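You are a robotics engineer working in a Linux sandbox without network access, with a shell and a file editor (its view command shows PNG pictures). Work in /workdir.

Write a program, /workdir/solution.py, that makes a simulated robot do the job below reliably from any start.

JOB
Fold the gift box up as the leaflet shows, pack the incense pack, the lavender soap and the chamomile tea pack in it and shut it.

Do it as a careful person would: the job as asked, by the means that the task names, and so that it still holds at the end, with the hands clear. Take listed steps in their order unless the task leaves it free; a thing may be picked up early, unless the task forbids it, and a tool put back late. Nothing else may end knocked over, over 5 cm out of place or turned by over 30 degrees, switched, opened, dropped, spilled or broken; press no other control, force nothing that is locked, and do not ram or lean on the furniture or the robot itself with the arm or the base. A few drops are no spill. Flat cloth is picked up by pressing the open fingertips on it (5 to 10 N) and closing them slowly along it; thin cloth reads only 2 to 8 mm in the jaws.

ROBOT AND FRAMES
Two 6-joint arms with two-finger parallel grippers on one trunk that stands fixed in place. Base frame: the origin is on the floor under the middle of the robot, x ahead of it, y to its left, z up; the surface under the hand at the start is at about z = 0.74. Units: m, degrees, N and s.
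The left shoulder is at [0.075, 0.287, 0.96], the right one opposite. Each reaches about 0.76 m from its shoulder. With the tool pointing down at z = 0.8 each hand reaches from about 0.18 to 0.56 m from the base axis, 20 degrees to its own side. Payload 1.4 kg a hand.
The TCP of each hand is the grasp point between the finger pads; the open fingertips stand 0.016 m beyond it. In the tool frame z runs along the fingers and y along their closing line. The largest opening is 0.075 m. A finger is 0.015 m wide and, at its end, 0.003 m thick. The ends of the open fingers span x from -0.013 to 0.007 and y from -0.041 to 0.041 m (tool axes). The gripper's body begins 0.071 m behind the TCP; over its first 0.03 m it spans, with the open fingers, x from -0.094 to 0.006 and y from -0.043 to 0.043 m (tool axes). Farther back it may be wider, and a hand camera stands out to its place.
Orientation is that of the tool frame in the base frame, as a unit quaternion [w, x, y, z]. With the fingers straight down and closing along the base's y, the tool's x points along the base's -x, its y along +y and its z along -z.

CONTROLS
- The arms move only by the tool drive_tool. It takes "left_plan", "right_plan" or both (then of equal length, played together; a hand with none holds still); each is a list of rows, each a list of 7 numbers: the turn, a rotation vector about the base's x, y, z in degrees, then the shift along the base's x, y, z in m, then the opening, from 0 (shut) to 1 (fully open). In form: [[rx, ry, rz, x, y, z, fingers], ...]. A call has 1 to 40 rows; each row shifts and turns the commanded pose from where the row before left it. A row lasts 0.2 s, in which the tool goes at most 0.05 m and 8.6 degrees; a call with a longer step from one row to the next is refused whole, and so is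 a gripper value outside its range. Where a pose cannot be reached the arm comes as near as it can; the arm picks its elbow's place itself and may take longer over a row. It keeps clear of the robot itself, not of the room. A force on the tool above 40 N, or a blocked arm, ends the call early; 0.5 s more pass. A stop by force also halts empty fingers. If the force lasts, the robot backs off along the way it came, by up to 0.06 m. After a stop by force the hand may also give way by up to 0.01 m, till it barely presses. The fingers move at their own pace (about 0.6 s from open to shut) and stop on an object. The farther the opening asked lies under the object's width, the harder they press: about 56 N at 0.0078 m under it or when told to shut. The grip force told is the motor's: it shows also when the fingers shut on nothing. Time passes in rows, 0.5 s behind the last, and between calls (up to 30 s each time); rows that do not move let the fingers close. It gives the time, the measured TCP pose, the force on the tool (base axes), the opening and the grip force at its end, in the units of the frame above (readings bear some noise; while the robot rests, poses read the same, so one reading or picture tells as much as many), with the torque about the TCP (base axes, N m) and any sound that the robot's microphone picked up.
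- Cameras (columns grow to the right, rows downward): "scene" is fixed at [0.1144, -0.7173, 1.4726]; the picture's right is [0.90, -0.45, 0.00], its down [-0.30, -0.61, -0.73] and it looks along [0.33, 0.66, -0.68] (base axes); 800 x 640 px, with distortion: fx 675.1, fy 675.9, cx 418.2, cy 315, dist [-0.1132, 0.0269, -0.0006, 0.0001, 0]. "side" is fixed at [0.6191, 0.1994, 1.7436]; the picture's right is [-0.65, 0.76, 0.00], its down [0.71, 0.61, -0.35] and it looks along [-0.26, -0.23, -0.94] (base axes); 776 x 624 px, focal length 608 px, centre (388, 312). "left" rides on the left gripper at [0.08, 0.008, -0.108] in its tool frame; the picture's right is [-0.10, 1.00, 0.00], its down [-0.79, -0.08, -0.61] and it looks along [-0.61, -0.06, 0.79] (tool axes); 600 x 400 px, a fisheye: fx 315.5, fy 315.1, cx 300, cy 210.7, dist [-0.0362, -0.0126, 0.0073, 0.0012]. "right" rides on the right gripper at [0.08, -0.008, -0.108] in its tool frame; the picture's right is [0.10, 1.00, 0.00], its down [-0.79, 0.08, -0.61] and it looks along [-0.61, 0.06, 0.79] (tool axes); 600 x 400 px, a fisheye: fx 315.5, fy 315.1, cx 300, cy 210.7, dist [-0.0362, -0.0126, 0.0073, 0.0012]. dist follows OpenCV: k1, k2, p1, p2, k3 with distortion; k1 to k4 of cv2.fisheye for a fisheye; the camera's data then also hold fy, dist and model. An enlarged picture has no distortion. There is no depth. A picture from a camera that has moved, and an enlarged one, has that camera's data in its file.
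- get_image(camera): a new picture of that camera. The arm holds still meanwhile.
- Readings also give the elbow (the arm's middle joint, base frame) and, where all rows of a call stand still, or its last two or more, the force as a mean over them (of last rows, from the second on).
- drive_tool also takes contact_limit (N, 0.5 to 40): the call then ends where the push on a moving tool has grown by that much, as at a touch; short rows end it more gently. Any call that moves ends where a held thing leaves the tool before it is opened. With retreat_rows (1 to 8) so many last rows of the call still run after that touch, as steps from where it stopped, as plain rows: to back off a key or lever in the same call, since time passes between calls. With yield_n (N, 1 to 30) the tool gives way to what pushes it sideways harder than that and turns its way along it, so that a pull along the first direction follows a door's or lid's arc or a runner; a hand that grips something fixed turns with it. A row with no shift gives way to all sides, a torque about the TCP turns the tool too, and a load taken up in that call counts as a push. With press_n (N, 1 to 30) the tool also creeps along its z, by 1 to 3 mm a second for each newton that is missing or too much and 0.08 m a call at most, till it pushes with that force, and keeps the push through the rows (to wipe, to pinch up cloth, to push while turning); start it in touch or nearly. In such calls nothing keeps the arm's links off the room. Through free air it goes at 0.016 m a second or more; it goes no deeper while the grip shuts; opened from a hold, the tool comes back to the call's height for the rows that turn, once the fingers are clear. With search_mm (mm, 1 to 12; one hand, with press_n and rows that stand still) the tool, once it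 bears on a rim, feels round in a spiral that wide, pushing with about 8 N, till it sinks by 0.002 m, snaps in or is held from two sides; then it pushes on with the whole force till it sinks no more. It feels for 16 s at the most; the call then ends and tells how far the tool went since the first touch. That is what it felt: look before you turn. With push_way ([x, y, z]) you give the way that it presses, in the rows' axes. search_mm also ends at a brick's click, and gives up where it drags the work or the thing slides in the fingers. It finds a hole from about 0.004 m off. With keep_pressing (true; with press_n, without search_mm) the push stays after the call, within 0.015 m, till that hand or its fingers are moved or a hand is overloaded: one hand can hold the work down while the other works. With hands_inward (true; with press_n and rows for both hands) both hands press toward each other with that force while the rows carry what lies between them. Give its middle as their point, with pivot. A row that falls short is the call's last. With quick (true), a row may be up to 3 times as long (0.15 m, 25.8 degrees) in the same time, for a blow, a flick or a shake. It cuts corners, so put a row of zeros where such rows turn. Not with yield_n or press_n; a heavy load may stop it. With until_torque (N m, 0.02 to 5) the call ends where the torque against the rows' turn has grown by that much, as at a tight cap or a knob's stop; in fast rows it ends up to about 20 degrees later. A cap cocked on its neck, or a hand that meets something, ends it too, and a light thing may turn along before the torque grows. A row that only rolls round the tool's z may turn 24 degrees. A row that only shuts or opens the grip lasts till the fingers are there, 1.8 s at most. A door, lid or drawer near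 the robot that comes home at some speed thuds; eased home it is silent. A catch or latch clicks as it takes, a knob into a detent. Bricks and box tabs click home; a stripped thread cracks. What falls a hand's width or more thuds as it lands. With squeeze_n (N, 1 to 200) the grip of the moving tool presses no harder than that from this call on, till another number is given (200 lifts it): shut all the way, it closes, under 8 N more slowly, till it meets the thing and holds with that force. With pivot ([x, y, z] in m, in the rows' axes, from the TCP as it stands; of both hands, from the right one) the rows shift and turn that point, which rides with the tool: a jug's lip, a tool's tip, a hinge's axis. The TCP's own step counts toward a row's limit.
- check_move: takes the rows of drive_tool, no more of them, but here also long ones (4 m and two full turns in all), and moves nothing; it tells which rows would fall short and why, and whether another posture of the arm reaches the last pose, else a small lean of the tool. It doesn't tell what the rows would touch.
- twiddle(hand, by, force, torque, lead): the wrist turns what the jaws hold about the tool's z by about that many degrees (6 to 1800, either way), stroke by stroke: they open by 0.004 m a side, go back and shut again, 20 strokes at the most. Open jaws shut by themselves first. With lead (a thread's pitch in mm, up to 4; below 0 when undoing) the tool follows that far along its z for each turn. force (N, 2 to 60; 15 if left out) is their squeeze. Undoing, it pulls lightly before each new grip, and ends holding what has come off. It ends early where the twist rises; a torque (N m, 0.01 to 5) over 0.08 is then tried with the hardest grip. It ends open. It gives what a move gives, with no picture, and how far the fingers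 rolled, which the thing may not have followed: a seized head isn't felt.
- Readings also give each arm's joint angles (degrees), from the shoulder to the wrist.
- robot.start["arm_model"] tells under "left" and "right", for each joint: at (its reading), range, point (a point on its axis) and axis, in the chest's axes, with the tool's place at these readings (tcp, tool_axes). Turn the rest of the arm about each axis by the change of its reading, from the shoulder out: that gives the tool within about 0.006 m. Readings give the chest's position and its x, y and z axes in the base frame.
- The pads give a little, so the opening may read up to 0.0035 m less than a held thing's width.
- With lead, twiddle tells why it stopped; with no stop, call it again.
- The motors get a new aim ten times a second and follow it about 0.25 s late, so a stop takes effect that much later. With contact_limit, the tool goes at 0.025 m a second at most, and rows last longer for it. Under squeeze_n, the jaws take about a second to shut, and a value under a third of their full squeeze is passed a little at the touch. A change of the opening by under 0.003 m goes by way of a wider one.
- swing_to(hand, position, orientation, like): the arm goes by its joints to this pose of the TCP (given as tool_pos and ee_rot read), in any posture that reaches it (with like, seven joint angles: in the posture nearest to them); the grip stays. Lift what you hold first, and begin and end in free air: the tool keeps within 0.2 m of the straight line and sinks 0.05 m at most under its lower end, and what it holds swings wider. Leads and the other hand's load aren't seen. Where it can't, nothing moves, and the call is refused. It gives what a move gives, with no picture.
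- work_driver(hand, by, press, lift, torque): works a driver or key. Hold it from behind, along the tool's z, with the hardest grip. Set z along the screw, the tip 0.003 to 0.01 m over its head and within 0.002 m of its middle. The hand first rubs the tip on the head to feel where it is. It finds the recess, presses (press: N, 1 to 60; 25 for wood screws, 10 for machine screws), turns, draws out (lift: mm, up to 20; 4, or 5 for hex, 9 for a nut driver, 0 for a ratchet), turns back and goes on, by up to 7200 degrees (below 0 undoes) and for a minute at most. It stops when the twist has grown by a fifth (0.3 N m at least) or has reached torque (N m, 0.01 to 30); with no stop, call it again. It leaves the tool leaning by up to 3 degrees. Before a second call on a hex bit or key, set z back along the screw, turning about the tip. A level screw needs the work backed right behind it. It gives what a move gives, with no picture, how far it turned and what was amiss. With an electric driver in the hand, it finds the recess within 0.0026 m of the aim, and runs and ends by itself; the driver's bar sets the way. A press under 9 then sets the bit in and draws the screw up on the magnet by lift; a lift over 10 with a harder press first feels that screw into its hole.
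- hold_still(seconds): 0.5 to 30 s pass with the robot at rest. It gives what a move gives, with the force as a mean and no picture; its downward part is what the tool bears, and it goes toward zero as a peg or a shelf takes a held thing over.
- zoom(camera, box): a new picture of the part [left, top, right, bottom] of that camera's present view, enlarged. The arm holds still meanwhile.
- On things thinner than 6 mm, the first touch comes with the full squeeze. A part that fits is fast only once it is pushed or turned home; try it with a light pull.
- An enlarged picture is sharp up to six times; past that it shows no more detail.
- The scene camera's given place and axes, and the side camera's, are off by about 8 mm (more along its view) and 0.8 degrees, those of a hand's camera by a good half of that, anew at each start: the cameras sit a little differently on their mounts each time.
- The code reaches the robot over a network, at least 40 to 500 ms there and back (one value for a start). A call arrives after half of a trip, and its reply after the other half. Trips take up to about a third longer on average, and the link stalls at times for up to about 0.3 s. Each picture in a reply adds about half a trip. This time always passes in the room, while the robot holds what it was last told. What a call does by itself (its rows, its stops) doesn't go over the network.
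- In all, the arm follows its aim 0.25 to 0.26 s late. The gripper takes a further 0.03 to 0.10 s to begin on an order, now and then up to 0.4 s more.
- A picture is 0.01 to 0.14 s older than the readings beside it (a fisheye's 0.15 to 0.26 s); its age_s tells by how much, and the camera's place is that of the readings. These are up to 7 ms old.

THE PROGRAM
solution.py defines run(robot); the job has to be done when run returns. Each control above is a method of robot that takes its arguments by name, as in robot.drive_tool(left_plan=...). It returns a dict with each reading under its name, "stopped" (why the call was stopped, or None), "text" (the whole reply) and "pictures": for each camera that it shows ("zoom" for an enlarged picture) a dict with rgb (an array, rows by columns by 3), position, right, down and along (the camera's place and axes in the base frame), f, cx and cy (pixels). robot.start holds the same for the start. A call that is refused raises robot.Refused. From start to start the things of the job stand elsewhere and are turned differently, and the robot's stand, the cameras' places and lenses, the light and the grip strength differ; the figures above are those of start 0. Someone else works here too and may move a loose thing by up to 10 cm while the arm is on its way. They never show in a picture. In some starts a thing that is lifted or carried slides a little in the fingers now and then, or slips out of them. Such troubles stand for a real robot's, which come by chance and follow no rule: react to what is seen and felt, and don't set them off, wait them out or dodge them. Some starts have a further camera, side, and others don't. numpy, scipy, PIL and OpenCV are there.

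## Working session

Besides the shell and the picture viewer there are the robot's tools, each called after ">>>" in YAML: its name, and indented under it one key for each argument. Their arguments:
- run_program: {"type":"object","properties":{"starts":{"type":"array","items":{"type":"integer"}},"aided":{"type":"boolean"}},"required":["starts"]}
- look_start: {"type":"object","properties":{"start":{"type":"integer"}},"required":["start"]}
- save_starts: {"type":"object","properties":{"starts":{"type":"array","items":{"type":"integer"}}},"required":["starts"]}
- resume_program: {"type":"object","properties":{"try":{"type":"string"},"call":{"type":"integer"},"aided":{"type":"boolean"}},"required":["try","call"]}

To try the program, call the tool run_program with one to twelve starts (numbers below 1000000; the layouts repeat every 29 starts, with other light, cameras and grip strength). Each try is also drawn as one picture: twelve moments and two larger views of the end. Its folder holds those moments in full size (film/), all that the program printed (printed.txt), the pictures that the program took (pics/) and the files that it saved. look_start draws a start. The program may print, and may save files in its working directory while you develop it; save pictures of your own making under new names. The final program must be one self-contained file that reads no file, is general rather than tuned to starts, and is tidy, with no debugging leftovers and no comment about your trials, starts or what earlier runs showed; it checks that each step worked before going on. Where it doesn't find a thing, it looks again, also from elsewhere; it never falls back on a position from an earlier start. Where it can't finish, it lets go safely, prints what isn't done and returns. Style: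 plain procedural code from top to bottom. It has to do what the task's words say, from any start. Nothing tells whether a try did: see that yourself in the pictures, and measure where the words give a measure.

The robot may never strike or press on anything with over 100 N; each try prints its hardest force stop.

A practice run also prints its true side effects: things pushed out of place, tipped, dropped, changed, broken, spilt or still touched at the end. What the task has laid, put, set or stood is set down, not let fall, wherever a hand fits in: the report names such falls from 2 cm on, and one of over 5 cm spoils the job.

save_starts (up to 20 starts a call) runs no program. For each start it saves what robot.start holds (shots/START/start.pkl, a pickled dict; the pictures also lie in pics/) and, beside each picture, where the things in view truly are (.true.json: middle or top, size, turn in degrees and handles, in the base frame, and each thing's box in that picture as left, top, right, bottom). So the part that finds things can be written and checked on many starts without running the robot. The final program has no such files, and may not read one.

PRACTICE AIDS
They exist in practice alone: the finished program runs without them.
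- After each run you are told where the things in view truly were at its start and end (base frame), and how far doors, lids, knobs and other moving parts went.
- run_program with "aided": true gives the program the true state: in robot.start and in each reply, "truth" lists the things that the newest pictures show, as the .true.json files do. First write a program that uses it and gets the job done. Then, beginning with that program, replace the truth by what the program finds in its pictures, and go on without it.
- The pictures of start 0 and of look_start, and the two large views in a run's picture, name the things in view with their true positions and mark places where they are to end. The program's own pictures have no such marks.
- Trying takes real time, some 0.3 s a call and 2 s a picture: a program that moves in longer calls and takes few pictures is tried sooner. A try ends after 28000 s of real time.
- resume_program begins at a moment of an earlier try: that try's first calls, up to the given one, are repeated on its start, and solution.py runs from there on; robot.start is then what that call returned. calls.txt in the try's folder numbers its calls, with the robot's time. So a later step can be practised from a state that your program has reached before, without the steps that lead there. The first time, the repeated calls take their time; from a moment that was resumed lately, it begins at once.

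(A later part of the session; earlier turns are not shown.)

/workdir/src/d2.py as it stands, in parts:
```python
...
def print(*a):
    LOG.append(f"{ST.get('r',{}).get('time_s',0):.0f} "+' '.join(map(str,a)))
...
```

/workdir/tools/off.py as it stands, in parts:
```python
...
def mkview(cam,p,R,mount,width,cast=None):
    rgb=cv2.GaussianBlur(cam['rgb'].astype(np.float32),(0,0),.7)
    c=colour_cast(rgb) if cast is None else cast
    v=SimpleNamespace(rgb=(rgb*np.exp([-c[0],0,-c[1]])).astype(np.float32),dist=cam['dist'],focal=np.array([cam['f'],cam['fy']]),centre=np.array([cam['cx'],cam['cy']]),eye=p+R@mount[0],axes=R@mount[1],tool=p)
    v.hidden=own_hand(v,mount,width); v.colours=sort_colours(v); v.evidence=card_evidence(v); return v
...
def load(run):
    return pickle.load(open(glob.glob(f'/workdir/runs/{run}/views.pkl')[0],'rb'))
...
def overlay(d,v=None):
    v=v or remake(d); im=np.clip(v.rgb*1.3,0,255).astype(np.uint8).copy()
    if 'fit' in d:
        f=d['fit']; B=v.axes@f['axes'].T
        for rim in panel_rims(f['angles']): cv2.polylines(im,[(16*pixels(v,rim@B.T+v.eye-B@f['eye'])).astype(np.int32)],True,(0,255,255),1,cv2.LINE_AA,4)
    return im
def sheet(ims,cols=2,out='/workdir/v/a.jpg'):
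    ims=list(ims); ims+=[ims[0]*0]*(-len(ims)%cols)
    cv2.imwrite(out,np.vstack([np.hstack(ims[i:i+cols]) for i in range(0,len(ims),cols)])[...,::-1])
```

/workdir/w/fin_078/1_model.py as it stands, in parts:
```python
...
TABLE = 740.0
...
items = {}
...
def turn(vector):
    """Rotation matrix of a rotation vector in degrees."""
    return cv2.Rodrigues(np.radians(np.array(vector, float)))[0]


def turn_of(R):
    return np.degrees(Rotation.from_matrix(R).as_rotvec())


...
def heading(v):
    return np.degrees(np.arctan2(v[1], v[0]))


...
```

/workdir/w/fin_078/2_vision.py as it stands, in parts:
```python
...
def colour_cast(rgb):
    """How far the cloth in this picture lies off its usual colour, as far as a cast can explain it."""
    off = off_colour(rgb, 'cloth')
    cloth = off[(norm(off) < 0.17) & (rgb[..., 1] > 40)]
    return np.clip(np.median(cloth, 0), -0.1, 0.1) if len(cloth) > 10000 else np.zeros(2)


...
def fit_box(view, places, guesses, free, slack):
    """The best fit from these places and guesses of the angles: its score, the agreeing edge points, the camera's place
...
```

```bash
cd /workdir; cat > /tmp/o1.py <<'EOF'
exec(open('/workdir/tools/off.py').read())
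from PIL import Image
P='/workdir/runs/078_start28/pics/'
def cam(n):
    c=json.load(open(P+n+'.json')); c['rgb']=np.array(Image.open(P+n+'.png').convert('RGB')); return c
L=load('079_start28'); d=L[41]; mount=d['mount']; print(mount[0], d['origin'], heading(d['axes'][:,0]), {k:round(v) for k,v in d['angles'].items() if v})
Rr=d['read'][1]; Rv=d['view']['axes']@mount[1].T; E=Rv@Rr.T; dp=d['view']['tool']-d['read'][0]; print('error',dp,turn_of(E),'read',d['read'][0])
m0=L[0]['mount']
c0=cam('003_left'); cast=colour_cast(cv2.GaussianBlur(c0['rgb'].astype(np.float32),(0,0),.7))
ims=[overlay(d)]
for n in ('250_left','332_left','389_left','445_left','514_left','570_left'):
    c=cam(n); A=Rotation.from_matrix(np.array([c['right'],c['down'],c['along']]).T).as_matrix(); R=A@m0[1].T; p=np.array(c['position'])*1000-R@m0[0]
    v=mkview(c,p+dp,E@R,mount,44,cast)
    out=[]
    for o,y in (((396,-86),0),((395,-76),-1),((385,-92),-4)):
        f=fit_box(v,[(np.array([*o,TABLE],float),turn(y*Z))],[d['angles']],{'side+':2,'side-':6},(10,4)); out.append(f)
        B=turn(y*Z); Rt=f.axes@mount[1].T
        print(n,p,o,f.count,round(f.bare,2),round(f.score),{k:round(f.angles[k]) for k in('side+','side-')},'d',f.eye-Rt@mount[0]-B.T@(p+dp-[*o,TABLE]),'t',turn_of(Rt@(B.T@E@R).T))
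    if len(ims)<6: ims.append(overlay({'fit':vars(out[1])},v))
sheet(ims,3)
EOF
python3 /tmp/o1.py
```

```text
[  84.4    9.7 -106.3] [395.9 -85.8 740. ] 0.15030225834814903 {'side+': 86, 'ear+': -13, 'rear+': -13, 'side-': 50}
error [  0.    0.  -16.4] [ 7.   2.1 -4.2] read [272.  -35.7 829.8]
250_left [269.3 -36.  829.4] (396, -86) 11 0.01 221 {'side+': 86, 'side-': 49} d [ 3.7  1.  -0.4] t [0.7 0.5 2.2]
250_left [269.3 -36.  829.4] (395, -76) 12 0.01 223 {'side+': 86, 'side-': 49} d [ 4.4  1.2 -0.2] t [0.7 0.7 3.3]
250_left [269.3 -36.  829.4] (385, -92) 68 0.03 312 {'side+': 86, 'side-': 46} d [17.4 21.8 -1.9] t [2.  1.4 1.2]
332_left [286.3 -19.8 824.1] (396, -86) 46 0.01 294 {'side+': 86, 'side-': 50} d [12.3  8.1 -3.9] t [1.  1.4 4.9]
332_left [286.3 -19.8 824.1] (395, -76) 56 0.02 303 {'side+': 86, 'side-': 49} d [12.6 18.5 -5.6] t [1.4 1.  5.1]
332_left [286.3 -19.8 824.1] (385, -92) 56 0.02 302 {'side+': 86, 'side-': 49} d [ 7.3  9.9 -3. ] t [1.5 1.8 2.3]
389_left [282.2 -19.8 825.1] (396, -86) 48 0.01 289 {'side+': 86, 'side-': 49} d [14.6  9.5 -3.3] t [1.1 1.4 4.9]
389_left [282.2 -19.8 825.1] (395, -76) 48 0.01 289 {'side+': 86, 'side-': 49} d [14.6 21.2 -3.5] t [1.1 1.3 3.9]
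389_left [282.2 -19.8 825.1] (385, -92) 48 0.01 288 {'side+': 86, 'side-': 49} d [ 9.6 10.7 -3.3] t [1.6 1.5 2. ]
445_left [280.1 -18.  823.3] (396, -86) 47 0.01 296 {'side+': 86, 'side-': 49} d [19.2  8.1 -3.1] t [1.1 1.6 4.2]
445_left [280.1 -18.  823.3] (395, -76) 43 0.01 291 {'side+': 86, 'side-': 46} d [17.  21.1 -2.7] t [0.6 1.4 2.3]
445_left [280.1 -18.  823.3] (385, -92) 52 0.01 300 {'side+': 86, 'side-': 48} d [13.3 10.4 -2.8] t [1.7 1.7 1.7]
514_left [277.4 -27.6 825.9] (396, -86) 37 0.01 276 {'side+': 86, 'side-': 48} d [18.4 17.8 -2.8] t [0.8 1.3 3.9]
514_left [277.4 -27.6 825.9] (395, -76) 48 0.02 286 {'side+': 86, 'side-': 47} d [18.4 24.9 -4.4] t [1.8 0.9 5.5]
514_left [277.4 -27.6 825.9] (385, -92) 54 0.02 292 {'side+': 86, 'side-': 49} d [14.  17.7 -3.3] t [1.7 1.5 2.3]
570_left [276.  -26.6 823.8] (396, -86) 21 0.02 254 {'side+': 86, 'side-': 49} d [15.6 17.3 -2.1] t [ 0.2  0.8 -2. ]
570_left [276.  -26.6 823.8] (395, -76) 10 0.01 223 {'side+': 86, 'side-': 49} d [ 2.5  0.9 -0.6] t [0.7 0.9 1.9]
570_left [276.  -26.6 823.8] (385, -92) 55 0.01 302 {'side+': 86, 'side-': 50} d [16.4 16.9 -4.5] t [1.6 0.9 1.2]
```

View /workdir/v/a.jpg

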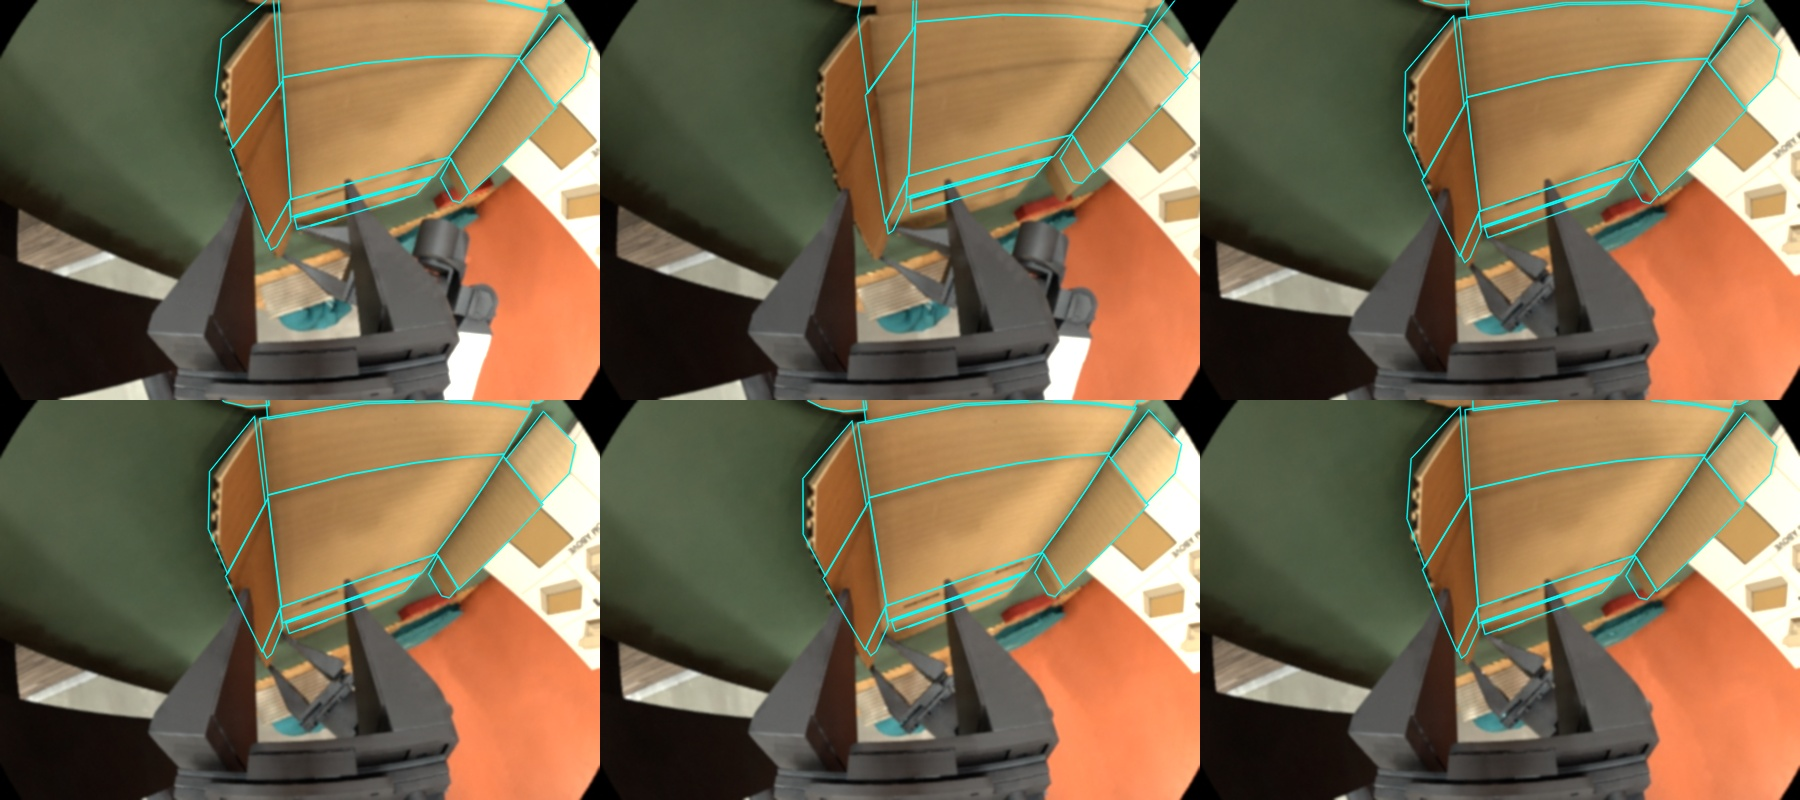

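```bash
cd /workdir; ls; ls fin w tools; wc -l fin/*; cat build.sh; cat w/wide.py
```

```text
__pycache__
build.sh
fin
log.pkl
log.txt
mk.sh
pics
runs
shots
solution.py
src
start0
tools
v
w
fin:
1_model.py
2_vision.py
3_motion.py
4_box.py
5_items.py
6_run.py
dev.py

tools:
L
S
T
V
capture.py
col.py
dr.sh
dry.py
dry2.py
ed.py
geo.py
grip.py
lay.py
mont.py
off.py
ofs.sh
opt.py
opt2.py
plot.py
reach.py
rect17.py
refit.py
scan.py
top.py
v.sh

w:
cal.py
col.py
cols.pkl
cols2.pkl
d0.txt
d1.txt
dry_0.txt
dry_1.txt
dry_10.txt
dry_11.txt
dry_12.txt
dry_13.txt
dry_14.txt
dry_15.txt
dry_16.txt
dry_17.txt
dry_18.txt
dry_19.txt
dry_2.txt
dry_3.txt
dry_4.txt
dry_5.txt
dry_6.txt
dry_7.txt
dry_8.txt
dry_9.txt
dry_n.txt
dry_r.txt
e.py
e1.py
e2.py
e3.pkl
e3.py
e4.py
ep.py
f1.py
f2.py
fin_059
fin_067
fin_068
fin_069
fin_072
fin_074
fin_076
fin_078
fl.py
items.py
lay2.py
ms.py
o0
o1
o19
o2
o4
o6
ofs_(-15,0,0).txt
ofs_(0,-15,0).txt
ofs_(0,0,-5).txt
ofs_(0,0,0).txt
ofs_(0,0,5).txt
ofs_(0,15,0).txt
ofs_(15,0,0).txt
ortho.py
p1.py
p2.py
p3.py
p4.py
p5.py
p6.py
r2.py
r3.py
r4.py
r5.py
r6.py
r7.py
r8.py
r9.py
r_new06.pkl
r_new1.pkl
r_new13.pkl
r_old1.pkl
s1.py
s2.py
s3.py
solution_078.py
sv.py
t1.py
t10.py
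t11.py
t12.py
t2.py
t20.py
t21.py
t22.py
t23.py
t24.py
t25.py
t26.py
t27.py
t28.py
t29.py
t3.py
t30.py
t31.py
t32.py
t33.py
t34.py
t35.py
t36.py
t37.py
t38.py
t39.py
t40.py
t41.py
t5.py
t6.py
t7.py
t8.py
t9.py
wg.py
wide.py
x_chaos.py
x_drag.py
x_front.py
x_half.py
x_park.py
x_short.py
x_sides.py
x_slip.py
x_stale.py
  162 fin/1_model.py
  320 fin/2_vision.py
  306 fin/3_motion.py
  663 fin/4_box.py
  274 fin/5_items.py
   56 fin/6_run.py
   43 fin/dev.py
 1824 total
#!/bin/bash
cd /workdir
if [ "$1" = final ]; then cat fin/[1-6]*.py | grep -v '#D$' > solution.py; else cat fin/[1-6]*.py fin/dev.py $1 > solution.py; fi
python3 -m py_compile solution.py
def wider(view,fit,place,G,free,slack):
    if fit.count>=70: return fit
    around=[(place[0]+place[1]@[x,y,0],place[1]) for x,y in product((-20,0,20),repeat=2) if x or y]
    other=fit_box(view,around,G[:1]+[fit.angles][:len(G)>1],free,slack)
    return other if other.count>1.2*fit.count+10 else fit
```

```bash
cd /workdir; cat fin/2_vision.py
```

```text
# ---------------------------------------------------------------- reading pictures

# log(red / green) and log(blue / green), in deep shadow, in fair light and overexposed: at these levels of green
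LEVELS = (30, 100, 250)
COLOURS = {'grey': ((0.22, -0.26), (0.11, -0.07), (0.01, -0.05)),
           'cloth': ((-0.05, -0.38), (-0.12, -0.23), (-0.25, -0.2)),
           'card': ((0.46, -0.76), (0.26, -0.43), (0.06, -0.26)),
           'dark wood': ((0.65, -0.05),) * 3,
           'incense pack': ((1.02, -0.58), (0.68, -0.44), (0.38, -0.3)),
           'lavender soap': ((0.26, 0.2), (0.18, 0.2), (0.09, 0.07)),
           'chamomile tea pack': ((0.35, -1.7), (0.24, -1.35), (0, -0.62))}


def project(view, P):
    """Pixels of points given in the fisheye camera's own axes."""
    r = np.hypot(P[..., 0], P[..., 1]) + 1e-9
    t = np.arctan2(r, P[..., 2])
    k = np.polyval([*view.dist[::-1], 1], np.minimum(t * t, 2)) * t / r
    return k[..., None] * P[..., :2] * view.focal + view.centre


def pixels(view, P):
    """Pixels of points in the base frame."""
    return project(view, (P - view.eye) @ view.axes)


def sample(image, uv):
    uv = uv.astype(np.float32)
    return cv2.remap(image, uv[..., 0], uv[..., 1], cv2.INTER_LINEAR, borderMode=cv2.BORDER_REPLICATE)


def cover(shape, outlines):
    """A mask of the convex hulls of these sets of pixels."""
    mask = np.zeros(shape[:2], np.uint8)
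    for uv in outlines:
        cv2.fillConvexPoly(mask, cv2.convexHull((16 * uv).astype(np.int32)), 1, shift=4)
    return mask


def own_hand(view, mount, width):
    """The pixels that the camera's own hand hides."""
    finger = ([(6.5, 0, 16), (-5.5, 0, 16), (6.5, 3, 16), (6.5, 7, -11), (-34, 0, -11), (-34, 7, -11)],
              [(6.5, 0, -11), (6.5, 7, -11), (-34, 0, -11), (-58, 0, -33), (6.5, 16, -33), (6.5, 0, -33)],
              [(6.5, 0, -33), (6.5, 16, -33), (-58, 0, -33), (-98, 0, -45), (6.5, 26, -58), (-98, 26, -58), (6.5, 0, -76)])
    parts = [np.array(part) * [1, s, 1] + s * width / 2 * Y for part in finger for s in (1, -1)]
    parts.append(np.array([(x, y, z) for x in (6, -94) for y in (-62, -30, 0, 30, 62) for z in (-60, -90)]))
    mask = cover(view.rgb.shape, [project(view, (part - mount[0]) @ mount[1]) for part in parts])
    mask[[0, -1]] = mask[:, [0, -1]] = 1
    return cv2.dilate(mask, np.ones((9, 9), np.uint8))


def off_colour(rgb, name):
    """How far each pixel lies off this colour, as it looks at the pixel's brightness."""
    usual = np.array([np.interp(np.arange(256), LEVELS, ratio) for ratio in zip(*COLOURS[name])], np.float32).T
    return np.log((rgb[..., ::2] + 4) / (rgb[..., 1:2] + 4)) - usual[rgb[..., 1].astype(np.uint8)]


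def colour_cast(rgb):
    """How far the cloth in this picture lies off its usual colour, as far as a cast can explain it."""
    off = off_colour(rgb, 'cloth')
    cloth = off[(norm(off) < 0.17) & (rgb[..., 1] > 40)]
    return np.clip(np.median(cloth, 0), -0.1, 0.1) if len(cloth) > 10000 else np.zeros(2)


def sort_colours(view):
    """For each colour a mask of the pixels that are nearest to it. The soap's white label counts as soap."""
    rgb = cv2.GaussianBlur(view.rgb, (0, 0), 0.7)
    nearest = np.argmin([norm(off_colour(rgb, name)) for name in COLOURS], 0).astype(np.uint8)
    nearest[rgb.max(2) < 22] = 0
    kinds = list(COLOURS)
    soap = kinds.index('lavender soap')
    nearest[(nearest == soap) & (rgb[..., 2] < 55)] = 0
    nearest[view.hidden > 0] = 0
    rims = cv2.morphologyEx(np.uint8(nearest == soap), cv2.MORPH_CLOSE, np.ones((3, 3), np.uint8))
    for rim in cv2.findContours(rims, cv2.RETR_EXTERNAL, cv2.CHAIN_APPROX_SIMPLE)[0]:
        cv2.fillConvexPoly(nearest, cv2.convexHull(rim), soap)
    return {name: np.float32((nearest == k) & (view.hidden == 0)) for k, name in enumerate(kinds)}


def climb(score, start, steps):
    """The local maximum of the score, and its place."""
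    simplex = np.vstack([np.zeros(len(steps)), np.eye(len(steps))])
    result = minimize(lambda x: -score(start + x * steps), simplex[0], method='Nelder-Mead',
                      options=dict(initial_simplex=simplex, xatol=0.04, fatol=np.inf))
    return -result.fun, start + result.x * steps


def calibrate_mount(view, mount, width):
    """The camera's true place and axes on the tool, from where the open fingertips show against card."""
    corners = np.array([(-20, 0, 2.6), (-5.5, 0, 16), (6.5, 0, 16), (6.5, 2.3, 16), (6.5, 6.0, -5)])
    rim = np.vstack([np.linspace(a, b, n, endpoint=False) for a, b, n in zip(corners, corners[1:], (14, 12, 4, 24))])
    place, axes = mount
    tint = view.rgb[..., 0] - view.rgb[..., 2]
    steps = np.arange(-20, 20.1, 0.25)
    shifts = np.stack(np.meshgrid(steps, steps), -1).reshape(-1, 1, 2)
    tips, seen = [], []
    for s in (1, -1):
        P = rim * [1, s, 1] + s * (width / 2 + 0.7) * Y
        uv = project(view, (P - place) @ axes)
        out = unit(np.gradient(uv, axis=0))[:, ::-1] * [s, -s]
        contrast = (sample(tint, uv + shifts + out) - sample(tint, uv + shifts - out)).mean(1)
        link.note('contrast', contrast.max().round(1), shifts[contrast.argmax(), 0])  #D
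        check(contrast.max() > 10, 'a fingertip does not show against the card')
        tips.append(P[22:34].mean(0))
        seen.append(project(view, (tips[-1] - place) @ axes) + shifts[contrast.argmax(), 0])

    def misfit(x):
        return np.r_[(project(view, (tips - place - x[:3]) @ turn(x[3:]) @ axes) - seen).ravel() / 0.3, x[:3] / 4, x[3:] / 0.3]
    x = least_squares(misfit, np.zeros(6)).x
    return place + x[:3], turn(-x[3:]) @ axes


# ---------------------------------------------------------------- the box in a picture: roughly, by its silhouette

RIMS = [points_round(outline, 50) for _, _, _, outline in PANELS.values()]
RIM_PANEL = np.repeat(np.arange(len(RIMS)), [len(rim) for rim in RIMS])


def panel_rims(angles, rims=RIMS):
    return [rim @ R[:, :2].T + t for rim, R, t in zip(rims, *stacked_frames(angles))]


def silhouette(view, rims, origin, axes):
    """The box's mask in the picture, at a quarter of its size."""
    P = (np.vstack(rims) @ axes.T + origin - view.eye) @ view.axes
    uv, ahead = project(view, P) / 4 - 0.375, P[:, 2] > -20
    return cover(view.evidence.shape, [uv[part] for part in (RIM_PANEL == np.arange(len(rims))[:, None]) & ahead if part.any()])


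def card_evidence(view):
    masks = view.colours
    evidence = masks['card'] - masks['cloth'] - 0.3 * (masks['grey'] + masks['incense pack'])
    return cv2.resize(evidence, None, fx=0.25, fy=0.25, interpolation=cv2.INTER_AREA)


def overlap(views, rims, origin, axes):
    return sum((view.evidence * silhouette(view, rims, origin, axes)).sum() for view in views)


def likely_places(views, angles, origin, axes, xs, ys, twists):
    """The two places at which the box covers most card, out of these shifts and twists from the given place."""
    rims = panel_rims(angles)
    places = [(origin + [x, y, 0], axes @ turn(twist * Z)) for x, y, twist in product(xs, ys, twists)]
    return sorted(places, key=lambda place: -overlap(views, rims, *place))[:2]


def fit_silhouette(views, origin, axes, angles, free, slack):
    """Moves the box, and the creases in `free` (name: expected error), till it covers most card and least cloth.
    slack: the expected error of its place and of its turn. Gives the score and the new origin, axes and angles."""
    sigma = np.array([slack[0], slack[0], slack[1], *free.values()], float)

    def state(x):
        return (origin + [x[0], x[1], 0], axes @ turn(x[2] * Z),
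                {**angles, **{name: angles[name] + change for name, change in zip(free, x[3:])}})

    def score(x):
        o, B, a = state(x)
        return overlap(views, panel_rims(a), o, B) - 6 * (x / sigma) @ (x / sigma)
    best, x = climb(score, np.zeros(len(sigma)), sigma)
    return (best, *state(x))


# ---------------------------------------------------------------- the box in a picture: finely, by its edges

def panel_edges():
    """Points along the panels' edges: their panel, whether they lie on a crease, their place, direction and outward normal."""
    outlines = [np.float32(panel[3]) for panel in PANELS.values()]
    rows = []
    for k, outline in enumerate(outlines):
        for a, b in zip(outline, np.roll(outline, -1, 0)):
            along = unit(b - a)
            out = along[::-1] * [1, -1]
            count = max(1, int(norm(b - a) / 6))
            for point in a + (np.arange(count)[:, None] + 0.5) / count * (b - a):
                crease = any(cv2.pointPolygonTest(other, tuple(point + 0.5 * out), False) > 0 for other in outlines)
                rows.append([k, crease, *point, 0, *along, 0, *out, 0])
    rows = np.array(rows)
    return rows[:, 0].astype(int), rows[:, 1] > 0, rows[:, 2:5], rows[:, 5:8], rows[:, 8:11]


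EDGE_PANEL, EDGE_CREASE, EDGE_POINT, EDGE_ALONG, EDGE_OUT = panel_edges()


def carried(R, P):
    return np.einsum('nij,nj->ni', R, P)


def panels_on_rays(Rs, ts, eye, P):
    """Whether another panel lies in front of each edge point P, and whether one lies behind it, seen from the eye."""
    before, behind = np.zeros((2, len(P)), bool)
    for k, (R, t, panel) in enumerate(zip(Rs, ts, PANELS.values())):
        a, b = (eye - t) @ R, (P - t) @ R
        corners = np.array(panel[3])
        sides = np.roll(corners, -1, 0) - corners
        for level in (-CARD / 2, CARD / 2):
            f = (a[2] - level) / (a[2] - b[:, 2] + 1e-9)
            d = (a + f[:, None] * (b - a))[:, None, :2] - corners
            hit = (sides[:, 0] * d[..., 1] - sides[:, 1] * d[..., 0] >= 0).all(1) & (EDGE_PANEL != k) & (f > 0)
            before |= hit & (f < 1)
            behind |= hit & (f >= 1)
    return before, behind


def visible_edges(view, eye, axes, angles):
    """The edge points in view: their panel, place in the flat blank, pixel, outward direction, and if card lies behind.
    A crease counts only where it is part of the box's silhouette."""
    Rs, ts = stacked_frames(angles)
    R, t = Rs[EDGE_PANEL], ts[EDGE_PANEL]
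    sight = carried(R.transpose(0, 2, 1), eye - t) - EDGE_POINT
    flat = EDGE_POINT + np.where(EDGE_CREASE, -1, np.sign(sight[:, 2]))[:, None] * Z * CARD / 2
    P = carried(R, flat) + t
    away = unit(np.cross(EDGE_ALONG, sight))
    away = carried(R, away * np.sign((away * EDGE_OUT).sum(1))[:, None])
    uv = project(view, (P - eye) @ axes)
    out = unit(project(view, (P + carried(R, EDGE_ALONG) - eye) @ axes) - uv)[:, ::-1] * [1, -1]
    out *= np.sign(((project(view, (P + away - eye) @ axes) - uv) * out).sum(1))[:, None]
    hidden = panels_on_rays(Rs, ts, eye, P - 0.7 * away)[0]
    crowded = np.logical_or(*panels_on_rays(Rs, ts, eye, P + 1.2 * away))
    keep = ~np.where(EDGE_CREASE, crowded, hidden) & ((P - eye) @ axes[:, 2] > 20) & (uv > 4).all(1) & (uv < np.array(view.rgb.shape[1::-1]) - 5).all(1)
    return EDGE_PANEL[keep], flat[keep], uv[keep], out[keep], crowded[keep]


def find_edges(view, uv, out, reach):
    """How far along `out` the picture shows card ending, and how plainly."""
    steps = np.arange(-reach - 3, reach + 3.1, 0.5)
    line = uv[:, None] + steps[:, None] * out[:, None]
    red, green, _ = np.moveaxis(sample(view.rgb, line), 2, 0)
    brown = (red - green) / (red + green + 25) / 0.13
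    dark = 0.6 - red[:, 9:-3] / (red[:, :-12] + 1)
    plain = np.clip(np.minimum(brown[:, :-12] - 0.2, np.maximum(-brown[:, 12:] - 0.1, dark)) * 4, 0, 1)
    slope = ((red - green)[:, 5:-7] - (red - green)[:, 7:-5]) / (red[:, :-12] + 20)
    score = slope * plain * (sample(view.hidden, line)[:, 6:-6] == 0) * np.exp(-0.5 * (steps[6:-6] / reach) ** 2)
    k = np.clip(score.argmax(1), 1, score.shape[1] - 2)
    a, b, c = (slope[np.arange(len(k)), k + j] for j in (-1, 0, 1))
    fine = np.clip((a - c) / (2 * (a - 2 * b + c) - 1e-9), -1, 1)
    return steps[6:-6][k] + fine / 2, np.clip(score.max(1) / 0.04, 0, 1)


def fit_edges(view, origin, axes, angles, free, slack, start):
    """Fits the camera's pose in the box frame, and the creases in `free`, to the card's edges in the picture, beginning
    at `start` (origin, axes, angles). Gives the number of edge points that agree, the camera's place and axes, the angles."""
    eye, pivot = axes.T @ (view.eye - origin), axes.T @ (view.tool - origin)
    sigma = np.array([slack[0], slack[0], 3, 2, 2, slack[1], *free.values()], float)
    x = np.r_[start[1].T @ (view.tool - start[0]) - pivot, turn_of(start[1].T @ axes),
              [start[2][name] - angles[name] for name in free]]

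    def state(x):
        R = turn(x[3:6])
        return (R @ (eye - pivot) + pivot + x[:3], R @ axes.T @ view.axes,
                {**angles, **{name: angles[name] + change for name, change in zip(free, x[6:])}})

    def misfit(x):
        e, A, a = state(x)
        Rs, ts = stacked_frames(a)
        return (project(view, (carried(Rs[panel], flat) + ts[panel] - e) @ A) * out).sum(1) - goal
    for reach in (16, 10, 5, 3):
        panel, flat, uv, out, crowded = visible_edges(view, *state(x))
        if len(panel) < 10:
            return (0, *state(x))
        offset, weight = find_edges(view, uv, out, reach)
        weight *= ~crowded | (reach < 6)
        goal = (uv * out).sum(1) + offset
        J = np.array([misfit(x + d) - misfit(x - d) for d in np.eye(len(x)) * 0.05]).T / 0.1
        for scale in np.geomspace(reach, max(reach / 8, 0.5), 6):
            r = misfit(x)
            w = weight / (1 + (r / scale) ** 2) ** 2 / (2 + scale ** 2)
            x = x - np.linalg.solve(J.T @ (J * w[:, None]) + np.diag(sigma ** -2), J.T @ (w * r) + x / sigma ** 2)
    return (int(((weight > 0.5) & (abs(misfit(x)) < 1.2)).sum()), *state(x))


def fit_box(view, places, guesses, free, slack):
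    """The best fit from these places and guesses of the angles: its score, the agreeing edge points, the camera's place
    and axes in the box frame, the angles, and the share of the box's silhouette that the picture shows to be cloth."""
    starts = [(places[0], guesses[0], (*places[0], guesses[0]))]
    starts += [(place, guess, fit_silhouette([view], *place, guess, free, slack)[1:]) for place, guess in product(places, guesses)]
    fits = []
    for place, guess, start in starts:
        count, eye, A, angles = fit_edges(view, *place, guess, free, slack, start)
        B = view.axes @ A.T
        inside = view.evidence[silhouette(view, panel_rims(angles), view.eye - B @ eye, B) > 0]
        bare = (inside < -0.9).sum() / max((abs(inside) > 0.9).sum(), 1)
        fits.append(SimpleNamespace(score=count + inside.sum() / 15, count=count, eye=eye, axes=A, angles=angles, bare=bare))
    return max(fits, key=lambda fit: fit.score)


# ---------------------------------------------------------------- the things to pack in a picture

def fit_item(view, name, centre, yaw, give):
    """Fits the thing's silhouette to its colour; its height may change by about `give`."""
    masks, size = view.colours, np.array(ITEMS[name])
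    evidence = masks[name] - masks['cloth'] - 0.6 * masks['card']

    def outline(x, size):
        return cover(evidence.shape, [pixels(view, cuboid(size, x[:3], x[3]))])

    def score(x):
        return float(np.vdot(evidence, outline(x, size))) / area - 0.004 * ((x[2] - centre[2]) / give) ** 2
    area = max(outline(np.r_[centre, yaw], size).sum(), 1)
    x = climb(score, np.r_[centre, yaw], np.array([12, 12, give, 25]))[1]
    inside = outline(x, size) > 0
    ring = (outline(x, size + [40, 40, 10]) > 0) & ~inside
    free = (masks['cloth'] + masks['card'] - 4 * masks[name])[ring].sum() / max(ring.sum(), 1)
    quality = max(evidence[inside].sum(), 0) / max(inside.sum(), 300) * max(free, 0) ** 2
    return SimpleNamespace(centre=x[:3], yaw=x[3], quality=quality)


def spot_item(view, name, give=0.1):
    """The likeliest place of the thing in this picture, or None."""
    blobs = cv2.morphologyEx(view.colours[name].astype(np.uint8), cv2.MORPH_CLOSE, np.ones((7, 7), np.uint8))
    _, _, stats, middles = cv2.connectedComponentsWithStats(blobs)
    grid = np.mgrid[130:800:5, -750:750:5, TABLE + 10:TABLE + 11].reshape(3, -1).T
    uv = pixels(view, grid)
    fits = []
    for k in np.argsort(-stats[1:, 4])[:6] + 1:
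        miss = norm(uv - middles[k])
        if stats[k, 4] > 40 and miss.min() < 10:
            fits += [fit_item(view, name, grid[miss.argmin()], yaw, give) for yaw in (0, 60, 120)]
    return max((fit for fit in fits if fit.quality > 0.08), key=lambda fit: fit.quality, default=None)
```

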